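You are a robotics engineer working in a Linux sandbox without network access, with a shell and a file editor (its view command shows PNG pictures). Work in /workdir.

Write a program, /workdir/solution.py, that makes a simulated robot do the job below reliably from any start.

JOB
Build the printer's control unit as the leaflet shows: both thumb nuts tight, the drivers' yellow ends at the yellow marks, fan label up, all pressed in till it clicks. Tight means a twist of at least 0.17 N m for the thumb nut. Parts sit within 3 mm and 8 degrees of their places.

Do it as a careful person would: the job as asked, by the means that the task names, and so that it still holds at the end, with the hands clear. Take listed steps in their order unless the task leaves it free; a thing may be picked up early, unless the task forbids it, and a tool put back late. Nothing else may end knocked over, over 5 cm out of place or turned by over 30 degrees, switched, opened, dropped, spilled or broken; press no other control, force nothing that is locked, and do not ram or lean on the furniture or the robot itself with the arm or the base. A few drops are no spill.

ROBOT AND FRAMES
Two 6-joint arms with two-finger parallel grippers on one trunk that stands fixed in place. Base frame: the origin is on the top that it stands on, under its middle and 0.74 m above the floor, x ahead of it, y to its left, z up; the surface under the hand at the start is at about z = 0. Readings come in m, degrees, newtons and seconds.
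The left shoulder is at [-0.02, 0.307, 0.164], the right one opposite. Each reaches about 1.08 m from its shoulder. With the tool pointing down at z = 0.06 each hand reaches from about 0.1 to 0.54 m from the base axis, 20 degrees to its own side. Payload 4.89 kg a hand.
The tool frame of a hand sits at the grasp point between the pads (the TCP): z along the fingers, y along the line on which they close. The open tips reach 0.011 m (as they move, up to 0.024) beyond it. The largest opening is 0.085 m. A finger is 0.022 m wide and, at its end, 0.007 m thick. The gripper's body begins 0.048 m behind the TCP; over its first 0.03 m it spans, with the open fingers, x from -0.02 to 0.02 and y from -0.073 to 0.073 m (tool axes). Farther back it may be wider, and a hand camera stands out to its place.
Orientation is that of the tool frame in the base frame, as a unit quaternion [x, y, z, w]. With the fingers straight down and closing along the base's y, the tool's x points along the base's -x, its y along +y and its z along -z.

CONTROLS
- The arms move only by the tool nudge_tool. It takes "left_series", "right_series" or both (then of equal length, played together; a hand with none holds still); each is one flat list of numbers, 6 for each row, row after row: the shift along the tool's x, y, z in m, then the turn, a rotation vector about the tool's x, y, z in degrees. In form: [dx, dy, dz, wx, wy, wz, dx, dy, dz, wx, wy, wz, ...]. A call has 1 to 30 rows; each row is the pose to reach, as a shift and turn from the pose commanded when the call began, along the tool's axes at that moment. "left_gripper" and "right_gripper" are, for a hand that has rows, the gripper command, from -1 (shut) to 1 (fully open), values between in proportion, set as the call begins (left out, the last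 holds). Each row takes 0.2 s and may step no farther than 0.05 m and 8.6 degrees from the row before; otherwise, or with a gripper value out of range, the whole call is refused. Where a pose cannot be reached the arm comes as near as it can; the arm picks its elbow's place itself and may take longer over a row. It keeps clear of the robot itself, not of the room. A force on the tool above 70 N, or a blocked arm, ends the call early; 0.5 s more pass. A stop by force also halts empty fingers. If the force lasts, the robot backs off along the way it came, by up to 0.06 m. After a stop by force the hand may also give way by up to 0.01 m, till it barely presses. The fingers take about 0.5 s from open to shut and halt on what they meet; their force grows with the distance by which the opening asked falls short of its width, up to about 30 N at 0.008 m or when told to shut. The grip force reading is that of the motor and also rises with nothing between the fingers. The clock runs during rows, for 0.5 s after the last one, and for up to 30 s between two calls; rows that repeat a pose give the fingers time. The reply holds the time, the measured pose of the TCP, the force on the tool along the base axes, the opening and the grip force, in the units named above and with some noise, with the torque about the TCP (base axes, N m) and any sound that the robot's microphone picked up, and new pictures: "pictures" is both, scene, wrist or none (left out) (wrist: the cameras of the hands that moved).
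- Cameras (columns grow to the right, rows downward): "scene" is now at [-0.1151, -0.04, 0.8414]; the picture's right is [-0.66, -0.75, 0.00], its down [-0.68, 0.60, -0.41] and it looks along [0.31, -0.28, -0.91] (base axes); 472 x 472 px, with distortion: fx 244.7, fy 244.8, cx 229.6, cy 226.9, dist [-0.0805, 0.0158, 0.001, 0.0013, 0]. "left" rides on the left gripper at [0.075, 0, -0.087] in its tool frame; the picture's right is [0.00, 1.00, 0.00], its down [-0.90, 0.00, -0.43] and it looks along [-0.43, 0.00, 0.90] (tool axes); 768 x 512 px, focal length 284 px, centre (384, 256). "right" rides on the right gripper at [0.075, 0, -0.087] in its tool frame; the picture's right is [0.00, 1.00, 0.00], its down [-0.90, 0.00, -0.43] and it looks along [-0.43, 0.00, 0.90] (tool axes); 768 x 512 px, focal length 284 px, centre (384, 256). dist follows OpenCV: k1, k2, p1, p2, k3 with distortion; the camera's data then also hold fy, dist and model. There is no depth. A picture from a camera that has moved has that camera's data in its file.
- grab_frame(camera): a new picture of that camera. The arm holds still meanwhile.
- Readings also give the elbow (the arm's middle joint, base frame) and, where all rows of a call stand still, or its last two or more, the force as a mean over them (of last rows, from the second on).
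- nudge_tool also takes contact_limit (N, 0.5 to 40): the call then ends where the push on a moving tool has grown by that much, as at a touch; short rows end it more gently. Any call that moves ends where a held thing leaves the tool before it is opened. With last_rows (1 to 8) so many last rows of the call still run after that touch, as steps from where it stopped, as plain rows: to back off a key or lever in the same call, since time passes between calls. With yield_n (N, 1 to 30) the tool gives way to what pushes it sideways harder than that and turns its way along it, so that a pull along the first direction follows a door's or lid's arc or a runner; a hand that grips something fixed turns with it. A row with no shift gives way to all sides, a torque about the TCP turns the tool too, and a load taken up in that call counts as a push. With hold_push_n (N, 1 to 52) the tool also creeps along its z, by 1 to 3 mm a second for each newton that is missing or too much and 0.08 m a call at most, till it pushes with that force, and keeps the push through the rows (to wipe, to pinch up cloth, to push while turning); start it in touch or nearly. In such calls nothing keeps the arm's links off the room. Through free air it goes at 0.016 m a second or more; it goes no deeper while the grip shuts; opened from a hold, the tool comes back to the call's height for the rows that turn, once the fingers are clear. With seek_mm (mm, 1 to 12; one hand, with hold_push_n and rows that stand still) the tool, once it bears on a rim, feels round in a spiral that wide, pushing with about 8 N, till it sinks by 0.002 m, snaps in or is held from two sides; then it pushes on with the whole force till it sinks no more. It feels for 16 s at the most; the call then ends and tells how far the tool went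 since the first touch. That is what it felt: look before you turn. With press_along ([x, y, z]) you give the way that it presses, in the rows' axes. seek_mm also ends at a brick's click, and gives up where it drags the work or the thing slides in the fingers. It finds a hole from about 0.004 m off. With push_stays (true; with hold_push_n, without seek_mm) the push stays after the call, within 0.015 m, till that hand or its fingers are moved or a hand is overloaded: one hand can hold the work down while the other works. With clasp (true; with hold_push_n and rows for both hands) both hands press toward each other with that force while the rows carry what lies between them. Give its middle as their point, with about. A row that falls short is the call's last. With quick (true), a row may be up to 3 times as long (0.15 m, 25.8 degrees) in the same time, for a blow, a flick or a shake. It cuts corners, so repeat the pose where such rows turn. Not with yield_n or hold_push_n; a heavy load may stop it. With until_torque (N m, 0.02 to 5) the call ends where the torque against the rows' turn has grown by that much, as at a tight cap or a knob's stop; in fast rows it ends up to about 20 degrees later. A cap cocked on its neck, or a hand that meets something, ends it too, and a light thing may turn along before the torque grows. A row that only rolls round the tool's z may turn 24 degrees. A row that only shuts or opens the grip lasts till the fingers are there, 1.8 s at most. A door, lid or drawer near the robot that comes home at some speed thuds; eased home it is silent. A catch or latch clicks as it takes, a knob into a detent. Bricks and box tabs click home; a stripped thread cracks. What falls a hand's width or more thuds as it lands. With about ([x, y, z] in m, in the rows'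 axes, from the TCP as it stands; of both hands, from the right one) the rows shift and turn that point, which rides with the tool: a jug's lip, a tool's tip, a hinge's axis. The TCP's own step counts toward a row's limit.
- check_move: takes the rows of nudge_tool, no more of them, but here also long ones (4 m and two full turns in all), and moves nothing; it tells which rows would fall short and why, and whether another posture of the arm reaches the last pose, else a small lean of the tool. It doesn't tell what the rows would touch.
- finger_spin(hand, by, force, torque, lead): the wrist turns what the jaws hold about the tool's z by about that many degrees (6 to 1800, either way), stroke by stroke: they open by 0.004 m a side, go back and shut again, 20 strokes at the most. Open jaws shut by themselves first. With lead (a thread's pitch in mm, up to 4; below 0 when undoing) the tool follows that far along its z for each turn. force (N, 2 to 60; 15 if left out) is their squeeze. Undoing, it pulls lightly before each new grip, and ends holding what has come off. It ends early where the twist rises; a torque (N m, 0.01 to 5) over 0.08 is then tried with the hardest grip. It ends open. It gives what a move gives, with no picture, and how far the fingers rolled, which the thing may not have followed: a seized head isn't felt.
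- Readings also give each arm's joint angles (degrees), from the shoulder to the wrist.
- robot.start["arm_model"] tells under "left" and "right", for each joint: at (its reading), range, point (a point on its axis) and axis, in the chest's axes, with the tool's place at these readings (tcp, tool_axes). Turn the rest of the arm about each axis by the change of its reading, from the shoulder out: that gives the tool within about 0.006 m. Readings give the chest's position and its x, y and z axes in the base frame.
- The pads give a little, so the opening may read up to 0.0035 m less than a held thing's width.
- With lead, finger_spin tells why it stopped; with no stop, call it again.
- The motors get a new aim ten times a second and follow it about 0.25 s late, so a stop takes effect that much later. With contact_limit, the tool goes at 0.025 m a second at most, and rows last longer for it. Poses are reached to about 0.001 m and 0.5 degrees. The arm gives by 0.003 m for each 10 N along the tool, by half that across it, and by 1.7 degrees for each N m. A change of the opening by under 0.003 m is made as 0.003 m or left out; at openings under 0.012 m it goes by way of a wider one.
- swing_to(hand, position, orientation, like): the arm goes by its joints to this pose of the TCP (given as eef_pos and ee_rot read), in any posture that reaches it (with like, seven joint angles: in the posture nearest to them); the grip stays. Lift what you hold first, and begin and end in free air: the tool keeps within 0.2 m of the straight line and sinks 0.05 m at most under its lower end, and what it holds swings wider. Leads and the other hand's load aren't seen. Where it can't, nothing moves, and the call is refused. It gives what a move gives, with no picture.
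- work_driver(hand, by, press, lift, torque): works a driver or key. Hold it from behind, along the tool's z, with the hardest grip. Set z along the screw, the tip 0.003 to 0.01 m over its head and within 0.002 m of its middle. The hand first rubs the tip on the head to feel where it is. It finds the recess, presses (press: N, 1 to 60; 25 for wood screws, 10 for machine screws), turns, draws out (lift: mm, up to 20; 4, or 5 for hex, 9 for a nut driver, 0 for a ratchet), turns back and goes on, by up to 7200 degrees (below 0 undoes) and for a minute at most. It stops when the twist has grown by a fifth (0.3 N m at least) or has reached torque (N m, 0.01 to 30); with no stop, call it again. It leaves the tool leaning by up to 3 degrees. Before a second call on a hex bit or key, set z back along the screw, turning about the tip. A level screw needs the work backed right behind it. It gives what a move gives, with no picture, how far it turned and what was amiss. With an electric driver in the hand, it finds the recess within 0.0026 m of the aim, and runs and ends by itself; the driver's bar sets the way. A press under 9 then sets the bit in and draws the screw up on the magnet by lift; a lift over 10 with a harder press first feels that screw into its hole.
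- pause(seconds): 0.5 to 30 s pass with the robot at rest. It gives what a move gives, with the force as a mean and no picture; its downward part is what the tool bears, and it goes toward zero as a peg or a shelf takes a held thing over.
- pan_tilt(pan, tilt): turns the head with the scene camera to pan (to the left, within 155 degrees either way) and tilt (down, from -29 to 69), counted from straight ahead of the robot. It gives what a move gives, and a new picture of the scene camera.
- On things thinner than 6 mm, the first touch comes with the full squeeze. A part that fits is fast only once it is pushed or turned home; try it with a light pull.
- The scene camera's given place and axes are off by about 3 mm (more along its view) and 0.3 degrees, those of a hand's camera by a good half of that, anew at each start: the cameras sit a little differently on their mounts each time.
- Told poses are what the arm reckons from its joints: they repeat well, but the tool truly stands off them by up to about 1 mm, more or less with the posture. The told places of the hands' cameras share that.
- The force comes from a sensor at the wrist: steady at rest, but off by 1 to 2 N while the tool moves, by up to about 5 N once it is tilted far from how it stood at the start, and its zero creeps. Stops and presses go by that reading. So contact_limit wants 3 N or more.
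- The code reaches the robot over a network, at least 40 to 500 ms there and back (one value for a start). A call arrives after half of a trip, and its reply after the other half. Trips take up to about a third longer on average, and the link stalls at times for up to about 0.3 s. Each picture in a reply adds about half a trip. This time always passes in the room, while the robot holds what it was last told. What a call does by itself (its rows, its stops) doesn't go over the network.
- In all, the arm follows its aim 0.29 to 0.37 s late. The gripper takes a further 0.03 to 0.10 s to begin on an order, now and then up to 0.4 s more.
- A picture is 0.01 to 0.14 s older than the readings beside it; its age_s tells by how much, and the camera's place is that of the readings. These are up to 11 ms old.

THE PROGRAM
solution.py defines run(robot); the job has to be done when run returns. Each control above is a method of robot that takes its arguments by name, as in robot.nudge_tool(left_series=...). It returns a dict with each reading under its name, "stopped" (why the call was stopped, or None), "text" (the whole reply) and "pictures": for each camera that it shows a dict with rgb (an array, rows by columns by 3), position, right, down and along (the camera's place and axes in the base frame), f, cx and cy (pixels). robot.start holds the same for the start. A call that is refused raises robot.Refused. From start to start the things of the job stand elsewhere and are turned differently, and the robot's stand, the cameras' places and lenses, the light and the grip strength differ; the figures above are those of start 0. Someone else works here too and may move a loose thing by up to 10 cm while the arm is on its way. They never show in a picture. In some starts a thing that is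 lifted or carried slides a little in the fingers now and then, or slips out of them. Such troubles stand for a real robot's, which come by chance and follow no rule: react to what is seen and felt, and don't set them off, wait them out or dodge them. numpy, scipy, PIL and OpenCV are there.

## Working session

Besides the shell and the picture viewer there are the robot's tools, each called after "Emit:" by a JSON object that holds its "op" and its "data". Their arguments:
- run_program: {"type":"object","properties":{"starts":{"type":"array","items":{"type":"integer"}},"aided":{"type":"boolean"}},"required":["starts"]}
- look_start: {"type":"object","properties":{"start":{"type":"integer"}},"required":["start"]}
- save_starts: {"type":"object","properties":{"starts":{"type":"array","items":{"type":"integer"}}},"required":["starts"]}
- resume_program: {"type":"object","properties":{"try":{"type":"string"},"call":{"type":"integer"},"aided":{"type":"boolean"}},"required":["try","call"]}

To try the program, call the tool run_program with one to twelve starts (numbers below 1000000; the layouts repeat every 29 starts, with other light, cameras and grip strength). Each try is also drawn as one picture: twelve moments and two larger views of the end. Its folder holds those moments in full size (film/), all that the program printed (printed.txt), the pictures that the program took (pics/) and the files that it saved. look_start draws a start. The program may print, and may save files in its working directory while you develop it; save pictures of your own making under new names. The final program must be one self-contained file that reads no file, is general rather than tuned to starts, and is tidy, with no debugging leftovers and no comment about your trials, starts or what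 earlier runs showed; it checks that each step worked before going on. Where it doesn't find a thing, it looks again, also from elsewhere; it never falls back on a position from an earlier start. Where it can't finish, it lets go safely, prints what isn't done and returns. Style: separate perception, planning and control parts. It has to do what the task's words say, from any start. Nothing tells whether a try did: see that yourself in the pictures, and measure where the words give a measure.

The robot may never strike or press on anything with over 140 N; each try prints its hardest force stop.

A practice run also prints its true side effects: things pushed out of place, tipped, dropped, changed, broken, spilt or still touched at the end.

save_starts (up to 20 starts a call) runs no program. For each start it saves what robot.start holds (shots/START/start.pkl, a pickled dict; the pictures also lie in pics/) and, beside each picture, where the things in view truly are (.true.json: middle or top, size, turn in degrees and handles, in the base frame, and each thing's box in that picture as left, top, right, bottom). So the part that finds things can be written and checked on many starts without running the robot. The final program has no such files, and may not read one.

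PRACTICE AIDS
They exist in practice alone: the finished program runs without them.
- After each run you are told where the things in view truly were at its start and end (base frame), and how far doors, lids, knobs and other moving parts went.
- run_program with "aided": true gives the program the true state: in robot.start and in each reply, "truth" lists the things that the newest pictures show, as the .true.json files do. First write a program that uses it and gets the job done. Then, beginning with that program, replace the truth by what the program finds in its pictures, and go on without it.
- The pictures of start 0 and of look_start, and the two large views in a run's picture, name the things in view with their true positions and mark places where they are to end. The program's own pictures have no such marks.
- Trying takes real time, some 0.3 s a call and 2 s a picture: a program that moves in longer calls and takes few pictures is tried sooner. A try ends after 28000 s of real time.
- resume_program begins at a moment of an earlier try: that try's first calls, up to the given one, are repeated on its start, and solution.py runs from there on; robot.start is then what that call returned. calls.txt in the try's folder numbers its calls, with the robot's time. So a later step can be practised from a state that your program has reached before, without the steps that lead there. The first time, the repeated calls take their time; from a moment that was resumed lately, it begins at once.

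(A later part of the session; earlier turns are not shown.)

```bash
cd /workdir && cat src/30_fit* src/32_camera* src/40_scene*
```

```text
# =============================================================================
# Perception: pictures, drawing shapes into them and fitting their poses
# =============================================================================

class Picture:
    """A pinhole picture with the pose of its camera (x right, y down, z along)."""

    def __init__(self, rgb, eye, focal, centre, usable=None):
        self.rgb, self.eye, self.focal, self.centre = rgb, eye, focal, np.asarray(centre, float)
        self.usable = np.ones(rgb.shape[:2], bool) if usable is None else usable
        self.size, self.balance = np.array(rgb.shape[1::-1]), None

    @classmethod
    def from_reply(cls, data):
        rgb, focal, centre = np.asarray(data['rgb']), data['f'], (data['cx'], data['cy'])
        usable = None
        if data.get('dist') is not None:
            lens = np.array([[focal, 0, centre[0]], [0, data.get('fy', focal), centre[1]], [0, 0, 1]])
            ideal = np.array([[focal, 0, centre[0]], [0, focal, centre[1]], [0, 0, 1]])
            u, v = cv2.initUndistortRectifyMap(lens, np.asarray(data['dist'], float), None, ideal,
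                                               rgb.shape[1::-1], cv2.CV_32FC1)
            usable = (u >= 0) & (v >= 0) & (u <= rgb.shape[1] - 1) & (v <= rgb.shape[0] - 1)
            rgb = cv2.remap(rgb, u, v, cv2.INTER_CUBIC, borderMode=cv2.BORDER_REPLICATE)
        eye = pose(data['position'], axes_from(data['along'], np.asarray(data['down'], float)))
        return cls(rgb, eye, focal, np.array(centre) - 0.5, usable)

    def reduced(self, factor):
        if factor == 1:
            return self
        size = self.size // factor
        cut = np.s_[:size[1] * factor, :size[0] * factor]
        rgb = cv2.resize(self.rgb[cut], size, interpolation=cv2.INTER_AREA)
        usable = cv2.resize(self.usable[cut] * np.uint8(255), size, interpolation=cv2.INTER_AREA)
        return Picture(rgb, self.eye, self.focal / factor, (self.centre + 0.5) / factor - 0.5, usable == 255)

    def around(self, point, radius):
        """The part of the picture that shows the surroundings of a point."""
        half = radius * self.focal / np.linalg.norm(point - self.eye[:3, 3])
        (left, top), (right, bottom) = np.clip(self.project(point) + [[-half], [half]], 0, self.size).astype(int)
        cut = np.s_[top:bottom, left:right]
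        return Picture(self.rgb[cut], self.eye, self.focal, self.centre - (left, top), self.usable[cut])

    def project(self, points):
        local = apply(inverse(self.eye), points)
        return self.centre + self.focal * local[..., :2] / np.maximum(local[..., 2:], 5 * MM)

    def rays(self, pixels):
        local = (np.asarray(pixels) - self.centre) / self.focal
        return np.concatenate([local, np.ones_like(local[..., :1])], -1) @ self.eye[:3, :3].T

    def on_level(self, pixels, z):
        """The points at height z that these pixels show."""
        rays = self.rays(pixels)
        return self.eye[:3, 3] + rays * (z - self.eye[2, 3]) / np.minimum(rays[..., 2:], -1e-3)

    def shows(self, points):
        pixels = np.round(self.project(points)).astype(int)
        inside = np.all((pixels >= 0) & (pixels < self.size), -1)
        pixels = np.clip(pixels, 0, self.size - 1)
        return inside & self.usable[pixels[..., 1], pixels[..., 0]]

    def window(self, shape, frame, margin, clip=True):
        """Left, top, right and bottom of the pixels round a shape."""
        pixels = self.project(apply(frame, shape.vertices))
        low = np.floor(pixels.min(0)).astype(int) - margin
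        high = np.ceil(pixels.max(0)).astype(int) + margin + 1
        if clip:
            low, high = np.clip(low, 0, self.size), np.clip(high, 0, self.size)
        return (*low, *high)

    def draw(self, shape, frame, window, fine=1):
        """Shade numbers and inverse depths of a shape, with fine x fine samples a pixel."""
        left, top, right, bottom = window
        size = np.array([right - left, bottom - top]) * fine
        shades, nearness = np.zeros(size[::-1], np.uint16), np.zeros(size[::-1], np.float32)
        local = inverse(self.eye) @ frame
        points, normals = apply(local, shape.vertices), shape.normals @ local[:3, :3].T
        offsets = np.sum(normals * apply(local, shape.anchors), 1)
        focal, centre = self.focal * fine, (self.centre - (left, top) + 0.5) * fine - 0.5
        near = 1 / np.maximum(points[:, 2], 5 * MM)
        pixels = centre + focal * points[:, :2] * near[:, None]
        columns = ((np.arange(size[0]) - centre[0]) / focal).astype(np.float32)
        rows = ((np.arange(size[1]) - centre[1]) / focal).astype(np.float32)[:, None]
        shown = np.flatnonzero(offsets < -1e-4)
        corners = pixels[shape.faces[shown]]
        low, high = np.maximum(corners.min(1), 0).astype(int), np.minimum(corners.max(1) + 2, size).astype(int)
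        faces = zip(np.int32(np.round((corners - low[:, None]) * 16)), low.tolist(), high.tolist(),
                    (normals[shown] / offsets[shown, None]).tolist(), near[shape.faces[shown]].max(1).tolist(),
                    shape.shade_of[shown])
        for outline, (u0, v0), (u1, v1), (a, b, c), nearest, shade in faces:
            if u1 > u0 and v1 > v0:
                plane = np.minimum(a * columns[u0:u1] + (b * rows[v0:v1] + c), nearest)
                plane *= cv2.fillConvexPoly(np.zeros(plane.shape, np.uint8), outline, 1, shift=4)
                so_far = nearness[v0:v1, u0:u1]
                shades[v0:v1, u0:u1][plane > so_far] = shade
                np.maximum(so_far, plane, out=so_far)
        return shades, nearness

    def covered_by(self, shape, frame, margin):
        """The pixels that show a shape or lie within a margin of it."""
        shades, _ = self.draw(shape, frame, (0, 0, *self.size))
        return cv2.dilate(shades, disc(margin)) > 0

    def without(self, shape, frame):
        """The picture with a shape left out."""
        picture = Picture(self.rgb, self.eye, self.focal, self.centre, self.usable & ~self.covered_by(shape, frame, 4))
        picture.balance = self.balance
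        return picture

    def behind(self, spheres):
        """The pixels in which spheres, given as rows of (x, y, z, radius), hide what lies on the table."""
        rays = self.rays(np.moveaxis(np.indices(self.size // 4), 0, -1) * 4 + 1.5)
        rays /= np.linalg.norm(rays, axis=2, keepdims=True)
        hidden = np.zeros(rays.shape[:2], bool)
        for offset, radius in zip(spheres[:, :3] - self.eye[:3, 3], spheres[:, 3]):
            along = rays @ offset
            inside = along ** 2 - offset @ offset + radius ** 2
            entry = self.eye[2, 3] + rays[..., 2] * (along - np.sqrt(np.abs(inside)))
            hidden |= (along > 0) & (inside > 0) & (entry > 25 * MM)
        return cv2.resize(np.uint8(hidden.T), self.size, interpolation=cv2.INTER_NEAREST) > 0


def blur(image, sigma):
    return cv2.GaussianBlur(image, (0, 0), sigma, borderType=cv2.BORDER_REPLICATE)


def local_mean(image, weight, sigma):
    return blur(image * weight[..., None], sigma) / (blur(weight, sigma)[..., None] + 1e-12)


class Overlay:
    """A shape drawn over a picture, each shade in the colour that the picture has there."""
    FINE, SOFTNESS, DETAIL = 3, 1.05, 3.0

    def __init__(self, picture, shape, frame):
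        self.picture, self.shape = picture, shape
        self.window = left, top, right, bottom = picture.window(shape, frame, 9)
        self.empty = min(right - left, bottom - top) < 12
        if self.empty:
            return
        self.seen = blur(picture.rgb[top:bottom, left:right] / np.float32(255), 0.6)
        self.usable = picture.usable[top:bottom, left:right].astype(np.float32)
        fine, nearness = picture.draw(shape, frame, self.window, self.FINE)
        middle = np.s_[self.FINE // 2::self.FINE, self.FINE // 2::self.FINE]
        self.shades = fine[middle]
        self.nearness = cv2.dilate(np.ascontiguousarray(nearness[middle]), np.ones((5, 5)))
        self.active = (self.nearness > 0) & (self.usable > 0)
        self.empty = self.active.sum() < 30
        if self.empty:
            return
        outside = self.usable * (self.nearness == 0)
        self.ground = local_mean(self.seen, outside + np.float32(1e-4) * self.usable, 2.5)
        self.colours = np.zeros((len(shape.materials), 3), np.float32)
        self.colours += self._shade_means(self.seen)
        for _ in range(2):
            self.colours = np.clip(self.colours + self._shade_means(self.seen - self.paint(fine)), 0, 1)
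        self.painted = self.paint(fine)
        self.residual = self.detail(self.seen - self.painted)[self.active]

    def _shade_means(self, image):
        shades, weight, count = self.shades.ravel(), self.usable.ravel(), len(self.colours)
        sums = [np.bincount(shades, image[..., i].ravel() * weight, count) for i in range(3)]
        area = np.bincount(shades, weight, count)
        fallback = image[self.active].mean(0)
        return ((np.column_stack(sums) + 0.01 * fallback) / (area[:, None] + 0.01)).astype(np.float32)

    def paint(self, fine):
        table = np.zeros((len(self.colours), 4), np.float32)
        table[1:, :3], table[0, 3] = self.colours[1:], 1
        layers = cv2.resize(np.take(table, fine, 0), self.seen.shape[1::-1], interpolation=cv2.INTER_AREA)
        layers = blur(layers, self.SOFTNESS)
        return layers[..., :3] + layers[..., 3:] * self.ground

    def detail(self, image):
        return image - local_mean(image, self.usable + np.float32(1e-4), self.DETAIL)

    def likeness(self):
        """How well the drawn edges match those in the picture, from -1 to 1."""
        if self.empty:
            return 0.0
        seen, painted = self.detail(self.seen)[self.active], self.detail(self.painted)[self.active]
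        return float(np.sum(seen * painted) / np.sqrt(np.sum(seen ** 2) * np.sum(painted ** 2) + 1e-12))

    def slopes(self, twists, centre):
        """How the drawing changes under each of these twists of the shape."""
        rows, columns = np.nonzero(self.active)
        pixels = np.column_stack([columns + self.window[0], rows + self.window[1]])
        points = self.picture.eye[:3, 3] + self.picture.rays(pixels) / self.nearness[self.active][:, None]
        along_u = cv2.Sobel(self.painted, -1, 1, 0, ksize=1, scale=0.5)[self.active]
        along_v = cv2.Sobel(self.painted, -1, 0, 1, ksize=1, scale=0.5)[self.active]
        change, out = np.zeros_like(self.seen), []
        for twist in twists:
            moved = points + 1e-5 * (twist[:3] + np.cross(twist[3:], points - centre))
            flow = (self.picture.project(moved) - pixels) / 1e-5
            change[self.active] = -along_u * flow[:, :1] - along_v * flow[:, 1:]
            out.append(self.detail(change)[self.active].ravel())
        return np.column_stack(out).astype(float)

    def weights(self):
        size = np.sum(self.residual ** 2, 1)
        scale = max(2.5 * np.mean(size), 1e-5)
        return np.repeat(1 / (scale + size), 3)


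def freedoms(rotation, shifts, turns):
    """Twists along and about three axes, each as large as is to be expected (mm, degrees)."""
    twists = np.zeros((6, 6))
    twists[:3, :3] = (rotation * shifts).T * MM
    twists[3:, 3:] = (rotation * turns).T * DEG
    return twists[np.any(twists, 1)]


ON_TABLE = freedoms(np.eye(3), (8, 8, 0), (0, 0, 12))
ON_SUPPORT = freedoms(np.eye(3), (8, 8, 1.5), (0.15, 0.15, 12))


def fit_pose(shape, pictures, guess, twists, reductions=(2, 1), rounds=6):
    """Move a shape along the given twists till its edges lie on those in the pictures.

    Returns the pose and its likeness.
    """
    centre, amounts, frame, overlays = apply(guess, shape.centre), np.zeros(len(twists)), guess, []
    for factor in reductions:
        views = [picture.reduced(factor) for picture in pictures]
        for _ in range(rounds):
            overlays = [Overlay(view, shape, frame) for view in views]
            normal, pull, sweep = np.eye(len(twists)), -amounts, 0.0
            for overlay in overlays:
                if not overlay.empty:
                    slopes = overlay.slopes(twists, centre)
                    weighted = slopes.T * overlay.weights() / 4
                    normal, pull = normal + weighted @ slopes, pull + weighted @ overlay.residual.ravel()
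            step = 1.3 * np.linalg.solve(normal, pull)
            amounts = amounts + step
            before, frame = frame, twisted(guess, amounts @ twists, centre)
            for view in views:
                moves = view.project(apply(frame, shape.vertices)) - view.project(apply(before, shape.vertices))
                sweep = max(sweep, np.abs(moves).max())
            if sweep < 0.08:
                break
    return frame, float(np.mean([overlay.likeness() for overlay in overlays]))


def disc(radius):
    return cv2.getStructuringElement(cv2.MORPH_ELLIPSE, (2 * radius + 1, 2 * radius + 1))


class HandCamera:
    """Where a hand camera truly sits on its gripper, as told by the pads in its picture."""

    def __init__(self, picture, tool, gap):
        self.balance, told_mount = WhiteBalance(), inverse(tool) @ picture.eye
        picture.usable = ~picture.covered_by(linkage_shape(gap), tool @ SIDEWAYS, 0)
        twists = freedoms(tool[:3, :3], (2, 2, 2), (0, 0, 0))
        pads, self.likeness = fit_pose(pads_shape(gap), [picture], tool @ FACE_ON, twists, (3, 2, 1))
        self.error = inverse(picture.eye) @ (tool @ FACE_ON) @ inverse(pads) @ picture.eye
        self.mount = told_mount @ self.error

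    def corrected(self, picture, tool, gap, spheres):
        """The picture with its camera's true place, and with the gripper and these spheres left out."""
        picture.eye = picture.eye @ self.error
        picture.usable = ~(picture.covered_by(linkage_shape(gap), tool @ SIDEWAYS, 4)
                           | picture.covered_by(pads_shape(gap), tool @ FACE_ON, 2) | picture.behind(spheres))
        picture.balance = self.balance
        self.balance.learn(picture)
        return picture


class Thing:
    """Something at a known pose; a raised thing lies on another, not on the table."""

    def __init__(self, kind, frame, raised=False):
        self.kind, self.frame, self.raised = kind, frame, raised

    @property
    def centre(self):
        return apply(self.frame, self.kind.shape.centre)

    def seat(self, offset):
        """A level place on the thing."""
        seat = self.frame @ offset
        return flat_pose(*seat[:3, 3], yaw_of(seat))

    def relocate(self, colourings, reach, trust):
        """Find the thing near where it is thought to be; returns the best sighting, convincing or not."""
        best = sight(self.kind, colourings, self.frame)
        if self.raised:
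            best = best._replace(bareness=0.7)
        else:
            other = search(self.kind, colourings, self.centre * (1, 1, 0), reach)
            best = other if other.worth > best.worth + trust else best
        if best.is_convincing:
            self.frame = self.kind.nearest_twin(best.frame, self.frame)
        return best

    def refit(self, picture):
        """Fit the unit or the stand closely; tells whether it is still about where it was."""
        def fitted(shape, guess, reductions):
            frame, likeness = fit_pose(shape, [picture], guess, ON_SUPPORT, reductions, 5)
            return likeness - 0.006 * (frame[2, 3] / MM) ** 2, frame

        kind, level = self.kind, flat_pose(*self.frame[:2, 3], 0, yaw_of(self.frame))
        fits = [fitted(kind.marks, level, (2, 1))]
        if fits[0][0] < 0.62:
            fits.append(fitted(kind.marks, level, (4, 2, 1)))
            fits.append(fitted(kind.marks, fitted(kind.shape, level, (4, 2))[1], (2, 1)))
        quality, frame = max(fits, key=lambda fit: fit[0])
        if quality > 0.42:
            self.frame = frame
        return quality > 0.42


class Scene:
    """What is known of the table: the unit as far as it is built, loose things and clutter."""

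    def __init__(self, arm_bases):
        self.arm_bases, self.survey, self.clutter = arm_bases, None, unsurveyed_heights()
        self.unit, self.done, self.loose, self.guesses = None, [], [], {}

    def remap(self, pictures):
        """Start anew from pictures of the whole table; tells whether the chassis is in them."""
        survey, kind = Survey([Colouring(picture) for picture in pictures], self.arm_bases), unit_kind(self.done)
        views = survey.views(kind, self.unit.centre) if self.unit else None
        sightings = itertools.chain([sight(kind, views, self.unit.frame)] if views else [], survey.sightings(kind))
        found = next((sighting for sighting in sightings if sighting.worth > 1.55), None)
        if found is None:
            return False
        self.survey, self.unit, self.loose, self.guesses = survey, Thing(kind, found.frame), [], {}
        self.explain(self.unit)
        for kind in (BOARD, BRIDGE, STAND):
            found = None if any(step.kind is kind for step in self.done) else next(survey.sightings(kind), None)
            if found and found.worth > 1.9:
                self.add(Thing(kind, found.frame))
        return True

    def suspects(self, kind):
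        """Things that may be of a kind and haven't been looked at closely yet."""
        if kind not in self.guesses:
            self.guesses[kind] = self.survey.sightings(kind)
        for guess in self.guesses[kind]:
            yield Thing(kind, guess.frame)
        for stand, holder in itertools.product(self.known(STAND), HOLDERS * (kind in FUSES)):
            yield Thing(kind, stand.seat(holder), raised=True)

    def known(self, kind):
        return [thing for thing in self.loose if thing.kind is kind]

    def add(self, thing):
        self.loose.append(thing)
        self.explain(thing)

    def explain(self, thing):
        self.survey.explain([thing])
        self.clutter = self.survey.heights()

    def learn(self, picture):
        colouring = Colouring(picture)
        self.survey.carve(colouring)
        self.clutter = self.survey.heights()
        return colouring

    def tick_off(self, step):
        self.done.append(step)
        self.unit.kind = unit_kind(self.done)

    def take_back(self):
        self.done.pop()
        self.unit.kind = unit_kind(self.done)

    def terrain(self, without=None):
        things = self.loose + [self.unit] * (self.unit is not None)
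        return Terrain(self.clutter, [thing for thing in things if thing is not without])


def fit_in_hand(kind, picture, tool, expected, up):
    """How a part sits in the tool frame, or None if that can't be seen.

    The picture tells little about its distance from the camera. That follows from the height at which
    it was picked up (`up` is in the tool frame), unless it has slid.
    """
    def fitted(guess, turns):
        twists = freedoms(tool[:3, :3], (1.5, 0.5, 1.5), (0, turns, 0))
        frame, likeness = fit_pose(kind.marks, [picture], tool @ guess, twists, (2, 1))
        return likeness, inverse(tool) @ frame

    centre = apply(expected, kind.shape.centre)
    ray = unit(centre - (inverse(tool) @ picture.eye)[:3, 3])
    likeness, frame = fitted(expected, 0)
    starts = [frame] + [twisted(expected, np.append(-up * drop * MM, (0, tilt * DEG, 0)), centre)
                        for drop, tilt in ((4, 0), (8, 0), (0, 14), (0, -14)) if likeness < 0.6]
    free_likeness, free_frame = max((fitted(start, 5) for start in starts), key=lambda fit: fit[0])
    shift = frame[:3, 3] - expected[:3, 3]
    if free_likeness < 0.4:
        return None
    if free_likeness > likeness + 0.08 or np.linalg.norm(np.cross(shift, ray)) > 2 * MM:
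        return free_frame
    doubt, noise = np.eye(3) - 0.75 * np.outer(up, up), 0.04 * np.eye(3) + 6 * np.outer(ray, ray)
    return shifted(expected, doubt @ np.linalg.solve(doubt + noise, shift))
```

```bash
cd /workdir && cat src/60_control* src/70_skills* src/80_job*
```

```text
# =============================================================================
# Control: moving the arms and reading their sensors
# =============================================================================

class Trouble(Exception):
    """A step didn't go as planned."""


def between(a, b, share):
    rotation = Rotation.from_rotvec(share * Rotation.from_matrix(a[:3, :3].T @ b[:3, :3]).as_rotvec())
    return pose(a[:3, 3] + share * (b[:3, 3] - a[:3, 3]), a[:3, :3] @ rotation.as_matrix())


def paced(path, stride, swing=5 * DEG, eased=False):
    """Poses along a path (without its first one) that lie at most a stride and a swing apart."""
    marks = np.cumsum([0] + [max(distance(a, b) / stride, angle_between(a, b) / swing) + 1e-9
                             for a, b in zip(path, path[1:])])
    count = int(marks[-1] * (1.34 if eased else 1)) + 1
    shares = np.arange(1, count + 1) / count
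    if eased:
        shares = np.interp(shares, (0, 0.25, 0.75, 1), (0, 1 / 6, 5 / 6, 1))
    places = np.interp(shares * marks[-1], marks, np.arange(len(path)))
    firsts = np.minimum(places.astype(int), len(path) - 2)
    return [between(path[i], path[i + 1], place - i) for i, place in zip(firsts, places)]


def at_height(frame, z):
    return shifted(frame, UP * (z - frame[2, 3]))


class Arm:
    """One arm with its gripper and hand camera. `tool` is the measured pose, `aim` the commanded one."""
    PARKED = {'left': (-8, -25, 115, 90, 90, 0), 'right': (-145, -10, 112, 102, 90, -60)}
    GIVE = np.array([0.15, 0.15, 0.3]) * MM  # for each newton along the tool's axes

    def __init__(self, robot, name):
        self.robot, self.name, self.other = robot, name, None
        self.chain = Chain(name, robot.start)
        self.park_joints = np.array(self.PARKED[name]) * DEG
        self.park_pose, self.parked = self.chain.tool(self.park_joints), np.vstack(self.chain.spheres(self.park_joints))
        self.read(robot.start)
        self.aim, self.clicked = self.tool, False
        self.camera = HandCamera(Picture.from_reply(robot.start['pictures'][name]), self.tool, self.gap)

    def read(self, reply):
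        rotation = Rotation.from_quat(reply[self.name + '_ee_rot']).as_matrix()
        self.tool = pose(reply[self.name + '_eef_pos'], rotation)
        self.joints = np.delete(reply[self.name + '_joint angles'], 2) * DEG
        self.gap = reply[self.name + '_finger_gap']
        self.force = np.array(reply[self.name + '_ft_force'])
        self.reply = reply

    def call(self, control, **arguments):
        try:
            self.read(getattr(self.robot, control)(**arguments))
        except self.robot.Refused as refusal:
            raise Trouble(f'{control} was refused: {refusal}') from refusal
        self.clicked |= bool(re.search('heard:.*(snap|click)', self.reply['text']))

    def spheres(self):
        return np.vstack(self.chain.spheres(self.joints))

    def is_parked(self):
        return np.abs(self.joints - self.park_joints).max() < 5 * DEG

    def picture(self):
        """The newest picture of the hand camera; it is taken now unless the last move brought one."""
        if self.name not in self.reply['pictures']:
            self.call('grab_frame', camera=self.name)
        spheres = np.vstack([*self.chain.spheres(self.joints)[:3], self.other.spheres()])
        picture = Picture.from_reply(self.reply['pictures'][self.name])
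        return self.camera.corrected(picture, self.tool, self.gap, spheres + (0, 0, 0, 9 * MM))

    def follow(self, tools, gap=None, look=False, pressing=False, **options):
        """Send the tool through these poses; False if a contact limit ended that early."""
        if gap is not None:
            options[self.name + '_gripper'] = float(np.clip(2 * gap / FULL_GAP - 1, -1, 1))
        while tools:
            moves = [inverse(self.aim) @ tool for tool in tools[:30]]
            moves = list(itertools.takewhile(lambda move: angle_between(move, np.eye(4)) < 160 * DEG, moves))
            rows = [(*move[:3, 3], *Rotation.from_matrix(move[:3, :3]).as_rotvec(degrees=True)) for move in moves]
            goal, tools = tools[len(moves) - 1], tools[len(moves):]
            if look and not tools:
                options['pictures'] = 'wrist'
            self.call('nudge_tool', **{self.name + '_series': np.ravel(rows).tolist()}, **options)
            stopped, miss = self.reply['stopped'], distance(goal, self.tool)
            arrived = miss < 2 * MM and angle_between(goal, self.tool) < 1 * DEG
            self.aim = self.tool if stopped else goal if pressing else between(goal, self.tool, 0.5 if arrived else 1)
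            if stopped and 'contact_limit' in options:
                return False
            if stopped or miss > 20 * MM:
                raise Trouble(f'the {self.name} arm did not get there ({stopped})')
        return True

    def grip(self, gap):
        self.follow([self.aim], gap=gap)

    def line(self, goal, stride=10 * MM):
        self.follow(paced([self.aim, goal], stride))

    def creep(self, *path, look=False):
        """Go along a path slowly enough to stop at an obstacle."""
        if not self.follow(paced([self.aim, *path], 5 * MM) + [path[-1]], contact_limit=8, look=look):
            raise Trouble(f'the {self.name} hand met something')

    def reach(self, goal, look=False):
        """Go over a nearby goal and gently down to it."""
        top = max(self.aim[2, 3], goal[2, 3])
        self.creep(at_height(self.aim, top), at_height(goal, top), goal, look=look)

    def touch_down(self, z):
        """Sink till the hand or what it holds bears on something, to height z at most; tells whether it does."""
        return not self.follow(paced([self.aim, at_height(self.aim, z)], 1.2 * MM), contact_limit=4)

    def press(self, forces):
        """Push down with these forces in turn till there is a click, and ease off."""
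        for force in forces:
            if not self.clicked:
                axes = self.tool[:3, :3]
                goal = shifted(self.tool, -axes @ (self.GIVE * axes[2]) * force - UP * MM)
                self.follow(paced([self.aim, goal], 2 * MM) + [goal], pressing=True)
        self.line(self.tool, 4 * MM)

    def spin(self, torque, lead):
        """Screw on what is between the fingers; tells whether it came tight."""
        for _ in range(6):
            self.call('finger_spin', hand=self.name, by=1800, lead=lead / MM, torque=torque)
            self.aim = self.tool
            if self.reply['stopped']:
                break
        return 'rose to the torque' in str(self.reply['stopped'])

    def fly(self, legs, **options):
        """Go quickly along several paths in turn, with a short halt at the end of each."""
        tools, goal = [], legs[-1][-1]
        for leg in legs:
            if len(leg) > 2 or distance(*leg) > 1 * MM or angle_between(*leg) > 1 * DEG:
                tools += paced(leg, 70 * MM, 16 * DEG, eased=True) + leg[-1:]
        self.follow(tools + [goal], quick=True, **options)
        if angle_between(goal, self.tool) > 4 * DEG:
            raise Trouble(f'the {self.name} arm did not turn as it should')

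    def cross(self, goal, terrain, load=None, gap=None, look=False):
        points = hand_points(self.gap, load if gap is None else hand_points(gap))
        route = plan_route(self.chain, self.aim, goal, terrain, points, self.other.spheres())
        if route is None:
            raise Trouble(f'no way for the {self.name} arm')
        legs = [[self.aim, route[0]], route, [route[-1], goal]]
        if gap is not None and gap > self.gap + 3 * MM and distance(self.aim, route[0]) > 2 * MM:
            self.fly(legs[:1])
            legs = legs[1:]
        self.fly(legs, gap=gap, look=look)

    def travel(self, goal, terrain, load=None, gap=None, look=False):
        """Rise, cross over and come down at the goal, with the other arm out of the way.
        The load is points in the tool frame."""
        if not self.other.is_parked():
            self.other.cross(self.other.park_pose, terrain)
        self.cross(goal, terrain, load, gap, look)

    def can_travel(self, goal, terrain):
        return plan_route(self.chain, self.aim, goal, terrain, hand_points(FULL_GAP), self.other.parked) is not None


# =============================================================================
# Control: looking, picking, placing and fastening
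# =============================================================================

NUT_TORQUE, NUT_LEAD = 0.23, 0.8 * MM
PROBES = sorted(itertools.product(np.arange(-4, 5) * 0.7 * MM, np.arange(-2, 3) * 0.7 * MM),
                key=lambda offset: np.hypot(offset[0], 1.6 * offset[1]))[1:29]


class Hold:
    """A part in a hand; `frame` is its pose in the tool frame."""

    def __init__(self, arm, thing, grasp):
        self.arm, self.thing, self.kind, self.grasp, self.up = arm, thing, thing.kind, grasp, arm.tool[2, :3]
        miss = inverse(arm.tool) @ thing.frame @ grasp.frame
        centred = pose(miss[:3, 3] * (1, 0, 1), turn(1, np.arctan2(miss[0, 2], miss[0, 0])))
        self.frame = self.expected = centred @ inverse(grasp.frame)

    def points(self):
        return apply(self.frame, edge_points(self.kind.shape, 12 * MM))

    def tool_for(self, place, lift=0.0):
        return shifted(place, UP * lift) @ inverse(self.frame)

    def height_over(self, place):
        return (self.arm.tool @ self.frame)[2, 3] - place[2, 3]

    def has_slid(self):
        return distance(self.frame, self.expected) > 2.5 * MM or angle_between(self.frame, self.expected) > 0.1 * DEG

    def check(self):
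        width = self.grasp.width
        if not max(0 if self.grasp.rough else width - 3.5 * MM, 1 * MM) < self.arm.gap < width + 2.5 * MM:
            raise Trouble(f'the {self.kind.name} is not in the fingers as it should be')

    def look(self):
        """Measure how the part sits in the fingers; returns the picture without it."""
        picture = self.arm.picture()
        frame = fit_in_hand(self.kind, picture, self.arm.tool, self.expected, self.up)
        if frame is not None:
            self.frame = frame
        return picture.without(self.kind.shape, self.arm.tool @ self.frame)

    def carry(self, place, terrain):
        """Bring the part over a place and take a picture there."""
        over = terrain.lifted(self.tool_for(place), hand_points(self.arm.gap, self.points()))
        self.arm.travel(over, terrain, load=self.points(), look=True)

    def is_walled(self):
        """Whether the part resists a small shift sideways, as it does in its opening."""
        arm, start, force = self.arm, self.arm.aim, self.arm.force
        arm.follow([start @ pose((0, 2 * MM, 0))] * 2, pressing=True)
        resistance = (arm.force - force) @ start[:3, 1]
        arm.line(start)
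        return resistance < -2.5

    def is_in(self, seat):
        """Whether the part has got past the rim of its opening."""
        excess = self.height_over(seat) - self.kind.fit.catch
        return excess < 0 if abs(excess) > (4 if self.has_slid() else 0.8) * MM else self.is_walled()

    def feel_round(self):
        """Tap on the rim all round till the part sinks; tells whether it did."""
        arm, rim = self.arm, self.arm.tool
        across = rim[:3, 1]
        for x, y in PROBES:
            over = shifted(rim, x * np.cross(UP, across) + y * across + UP * MM)
            arm.follow([at_height(arm.aim, over[2, 3])] * 2 + [over] * 2
                       + paced([over, shifted(over, -UP * 3.2 * MM)], 1.7 * MM), pressing=True)
            self.check()
            if arm.tool[2, 3] < rim[2, 3] - 1.6 * MM:
                return True
        arm.line(shifted(rim, UP * 2 * MM))
        return False

    def feed(self, seat, short):
        """Lower the part into its opening, at most to `short` above its seat."""
        for _ in range(3):
            self.arm.touch_down(self.tool_for(seat, short or -2.5 * MM)[2, 3])
            self.check()
            if self.is_in(seat):
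                return True
            if not self.feel_round():
                break
        return False


class Cell:
    """Both arms at the table, with what is known of it."""
    SURVEY_OFFSETS = np.array([(0, 0, 0), (-35, 45, 0), (-15, -45, -20), (-55, 0, 20)]) * MM

    def __init__(self, robot):
        self.arms = left, right = Arm(robot, 'left'), Arm(robot, 'right')
        left.other, right.other = right, left
        self.scene = Scene([arm.chain.shoulder for arm in self.arms])
        self.offsets, self.hold = itertools.cycle(self.SURVEY_OFFSETS), None

    def survey(self):
        """Look the whole table over, each time from other places."""
        terrain, offset, pictures = self.scene.terrain(), next(self.offsets), []
        for name, tool in SURVEY_VIEWS:
            arm = next(arm for arm in self.arms if arm.name == name)
            view = terrain.lifted(shifted(tool, offset), hand_points(FULL_GAP))
            if arm.can_travel(view, terrain):
                arm.travel(view, terrain, gap=FULL_GAP, look=True)
                pictures.append(arm.picture())
        if not self.scene.remap(pictures):
            raise Trouble('the chassis is not in sight')
        if not self.scene.unit.refit(self.look_at(self.scene.unit.seat(BOARD_ON_CHASSIS)[:3, 3], 0.2)):
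            raise Trouble('the chassis is not where it seemed to be')

    def look_at(self, point, reach, avoid=None):
        terrain = self.scene.terrain()
        for arm, tool in itertools.islice(views_of(point, reach, self.arms, terrain, avoid), 12):
            if arm.can_travel(tool, terrain):
                arm.travel(tool, terrain, gap=FULL_GAP, look=True)
                return arm.picture()
        raise Trouble('no camera gets a view')

    def examine(self, thing):
        """Look closely at a thing, from a second side if in doubt; tells whether it is there."""
        colourings = []
        for _ in range(2):
            avoid = colourings[0].picture.eye[:3, 3] if colourings else None
            picture = self.look_at(thing.centre, 0.14 + 0.55 * thing.kind.shape.radius, avoid)
            colourings.append(self.scene.learn(picture))
            sighting = thing.relocate(colourings, 14 * MM, trust=0)
            if sighting.is_convincing or sighting.worth < 1:
                break
        return sighting.is_convincing

    def things_like(self, kind):
        """The things of a kind: those that are known, then those that a close look confirms."""
        yield from reversed(self.scene.known(kind))
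        for thing in self.scene.suspects(kind):
            if self.examine(thing):
                self.scene.add(thing)
                yield thing

    def pick(self, planner, transfer):
        """Take a part after a last look; False if it lies otherwise than was planned for."""
        thing, arm, grasp, terrain = planner.thing, transfer.arm, transfer.grasp, self.scene.terrain()
        planned, gap = thing.frame, grasp.width + 2 * SIDE_ROOM
        arm.travel(lookout(planned @ grasp.frame, terrain), terrain, gap=FULL_GAP, look=True)
        if not thing.relocate([self.scene.learn(arm.picture())], 8 * MM, trust=0.15).is_convincing:
            if not self.examine(thing):
                raise Trouble(f'the {thing.kind.name} is not where it was')
        tool = thing.frame @ grasp.frame
        if (distance(planned, thing.frame) > 15 * MM or angle_between(planned, thing.frame) > 20 * DEG
                or planned[2, :3] @ thing.frame[2, :3] < np.cos(3 * DEG) or planner.room(arm, tool, gap) < -1 * MM):
            return False
        arm.travel(backed_off(tool, thing.kind), terrain, gap=gap)
        arm.creep(tool)
        arm.grip(0)
        hold = Hold(arm, thing, grasp)
        hold.check()
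        self.hold = hold
        self.scene.loose.remove(thing)
        arm.line(shifted(arm.aim, UP * 20 * MM))
        hold.check()
        return True

    def let_go(self, room):
        arm, kind = self.hold.arm, self.hold.kind
        arm.grip(min(arm.gap + 2 * room, FULL_GAP))
        self.hold = None
        arm.line(backed_off(arm.aim, kind))

    def set_down(self, place):
        """Put the held part on the table."""
        hold = self.hold
        hold.carry(place, self.scene.terrain())
        self.scene.learn(hold.look())
        doubt = (6 if hold.has_slid() or hold.grasp.rough else 3) * MM
        hold.arm.reach(hold.tool_for(place, doubt))
        hold.arm.touch_down(hold.tool_for(place, -doubt)[2, 3])
        self.let_go(SIDE_ROOM)
        self.scene.loose.append(Thing(hold.kind, hold.kind.settled(place)))

    def insert(self, base, offset):
        """Bring the held part into an opening of the unit or the stand, by what the hand camera sees of
        both and then by touch. Returns how far the fingers have to keep it from going home."""
        hold, arm, kind = self.hold, self.hold.arm, self.hold.kind
        hold.carry(base.seat(offset), self.scene.terrain())
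        for height, again in ((9 * MM, True), (2.5 * MM, False), (2.5 * MM, False)):
            hold.check()
            if not base.refit(hold.look()):
                raise Trouble(f'the {base.kind.name} is not where it was')
            seat, terrain = base.seat(offset), self.scene.terrain()
            short = max(-terrain.room_at_work(hold.tool_for(seat), hold.grasp.width + 2 * RELEASE_ROOM), 0)
            if short > allowed_shortfall(kind) + 1.5 * MM or arm.chain.solve(hold.tool_for(seat)) is None:
                raise Trouble(f'the {kind.name} has slid too far in the fingers')
            short = min(short, allowed_shortfall(kind)) if short > 1 * MM else 0
            arm.reach(hold.tool_for(seat, kind.fit.travel + height + 2 * MM * hold.has_slid()), look=again)
            arm.clicked = False
            if not again and hold.feed(seat, short):
                return short
        raise Trouble(f'the {kind.name} does not go in')

    def bear_on(self, step):
        """Set the fingertips on a part in its seat. Returns the arm and how high the part stands over
        its seat; None if the fingers meet nothing."""
        kind, seat, terrain = step.kind, self.scene.unit.seat(step.seat), self.scene.terrain()
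        arms = sorted(self.arms, key=lambda arm: arm.is_parked())
        presses = TransferPlanner(arms, self.scene, Thing(kind, seat), [seat]).presses()
        arm, tool = next(((arm, tool) for arm, tool in presses if arm.can_travel(tool, terrain)), (None, None))
        if arm is None:
            raise Trouble(f'no hand gets on top of the {kind.name}')
        arm.travel(shifted(tool, UP * 25 * MM), terrain, gap=kind.fit.spread)
        arm.reach(shifted(tool, UP * (kind.fit.travel + 2 * MM)))
        return arm, tool if arm.touch_down(tool[2, 3] - 4 * MM) else None

    def put_aside(self):
        """Put the held part down in the open, turned as it was picked up."""
        hold, terrain = self.hold, self.scene.terrain()
        planner = TransferPlanner(self.arms, self.scene, hold.thing, [hold.thing.frame])
        places = itertools.islice(planner.open_places(hold.arm, hold.grasp), 20)
        hold.frame = hold.expected
        self.set_down(next((place for place in places if hold.arm.can_travel(hold.tool_for(place), terrain)),
                           hold.thing.frame))

    def free_hands(self):
        """Put down what a hand holds, and lift the hands clear."""
        if self.hold and self.hold.arm.gap > 1 * MM:
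            self.put_aside()
        self.hold = None
        for arm in self.arms:
            if arm.tool[2, 3] < 0.12:
                arm.grip(min(arm.gap + 2 * RELEASE_ROOM, FULL_GAP))
                arm.line(arm.aim @ pose((0, 0, -30 * MM)))
            clear = arm.aim.copy()
            clear[0, 3], clear[2, 3] = min(clear[0, 3], 0.55), max(clear[2, 3], 0.17)
            if distance(clear, arm.aim) > 5 * MM and arm.chain.solve(clear) is not None:
                arm.line(clear, 20 * MM)


# =============================================================================
# The job: the leaflet's steps, one after the other
# =============================================================================

class Task:
    """One step of the leaflet. After any trouble it looks the table over anew and tries again."""
    ATTEMPTS, TRANSFERS = 8, 9

    def __init__(self, cell, step):
        self.cell, self.scene, self.step, self.kind = cell, cell.scene, step, step.kind
        self.failures, self.is_fast = Counter(), False

    def carry_out(self):
        """Tells whether the part is in its place and fast."""
        for attempt in range(self.ATTEMPTS):
            try:
                if attempt or self.scene.unit is None:
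                    self.cell.free_hands()
                    self.cell.survey()
                for _ in range(self.TRANSFERS):
                    if self.step in self.scene.done:
                        self.secure()
                        return True
                    self.move_on()
            except Trouble as trouble:
                print(f'{self.kind.name}: {trouble}')
        return False

    def plan(self):
        """The planner and transfer for some part of the kind, and what the part is bound for."""
        stand = next(self.cell.things_like(STAND), None) if self.kind in FUSES else None
        for thing in self.cell.things_like(self.kind):
            base, offsets = (stand, HOLDERS) if stand and not thing.raised else (self.scene.unit, [self.step.seat])
            planner = TransferPlanner(self.cell.arms, self.scene, thing, [base.seat(offset) for offset in offsets])
            shunned = [key for key, count in self.failures.items() if count > 1]
            transfer = planner.next_transfer(shunned) or (planner.next_transfer() if shunned else None)
            if transfer:
                return planner, transfer, base
        raise Trouble(f'no {self.kind.name} is in sight and within reach')

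    def move_on(self):
        """Pick the part up and put it on the table, in the fuse stand or in its seat."""
        planner, transfer, base = self.plan()
        offset = inverse(base.frame) @ transfer.target
        self.failures[transfer.key] += 1
        if self.cell.pick(planner, transfer):
            if not transfer.final:
                self.cell.set_down(transfer.target)
            elif base is self.scene.unit:
                self.seat_part(offset)
            else:
                self.cell.insert(base, offset)
                self.cell.let_go(SIDE_ROOM)
                self.scene.loose.append(Thing(self.kind, base.seat(offset), raised=True))
        self.failures[transfer.key] -= 1

    def seat_part(self, offset):
        cell, hold, arm = self.cell, self.cell.hold, self.cell.hold.arm
        short = cell.insert(self.scene.unit, offset)
        if self.kind is BOARD:
            arm.press([8])
            self.is_fast = True
        elif self.kind is not NUT and not short:
            arm.press([14, 24, 34, 44])
            if not arm.clicked and not hold.is_walled():
                raise Trouble(f'the {self.kind.name} is not in its opening')
        self.scene.tick_off(self.step)
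        if self.kind is NUT:
            cell.hold = None
            self.is_fast = arm.spin(NUT_TORQUE, NUT_LEAD)
            arm.line(backed_off(arm.aim, NUT))
        else:
            self.is_fast |= arm.clicked
            cell.let_go(RELEASE_ROOM)

    def secure(self):
        """Make sure that a part in its seat is fast: a nut tight and down, any other part pressed home."""
        if self.is_fast and self.kind is not NUT:
            return
        arm, tool = self.cell.bear_on(self.step)
        if tool is None:
            self.scene.take_back()
            raise Trouble(f'the {self.kind.name} is not in its seat')
        if self.kind is not NUT:
            arm.clicked = False
            arm.press([24, 36, 48])
            self.is_fast = True
        height = arm.tool[2, 3] - tool[2, 3]
        arm.line(shifted(tool, UP * 20 * MM))
        if (arm.clicked and self.kind is not NUT) or (self.is_fast and height < 2 * MM):
            return
        self.is_fast = False
        if self.kind is not NUT:
            self.scene.take_back()
            raise Trouble(f'the {self.kind.name} does not go home')
        arm.grip(34 * MM)
        arm.reach(shifted(tool, UP * (height + NUT.fit.floor - NUT.fit.top - 1.5 * MM)))
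        self.is_fast = arm.spin(NUT_TORQUE, NUT_LEAD)
        raise Trouble('the thumb nut has to be checked again')


def run(robot):
    cell = Cell(robot)
    undone = list(itertools.dropwhile(lambda step: Task(cell, step).carry_out(), LEAFLET))
    try:
        cell.free_hands()
    except Trouble as trouble:
        print(f'The hands may not be clear: {trouble}')
    print('Not done: ' + ', '.join(step.kind.name for step in undone) if undone else 'The control unit is built.')
```

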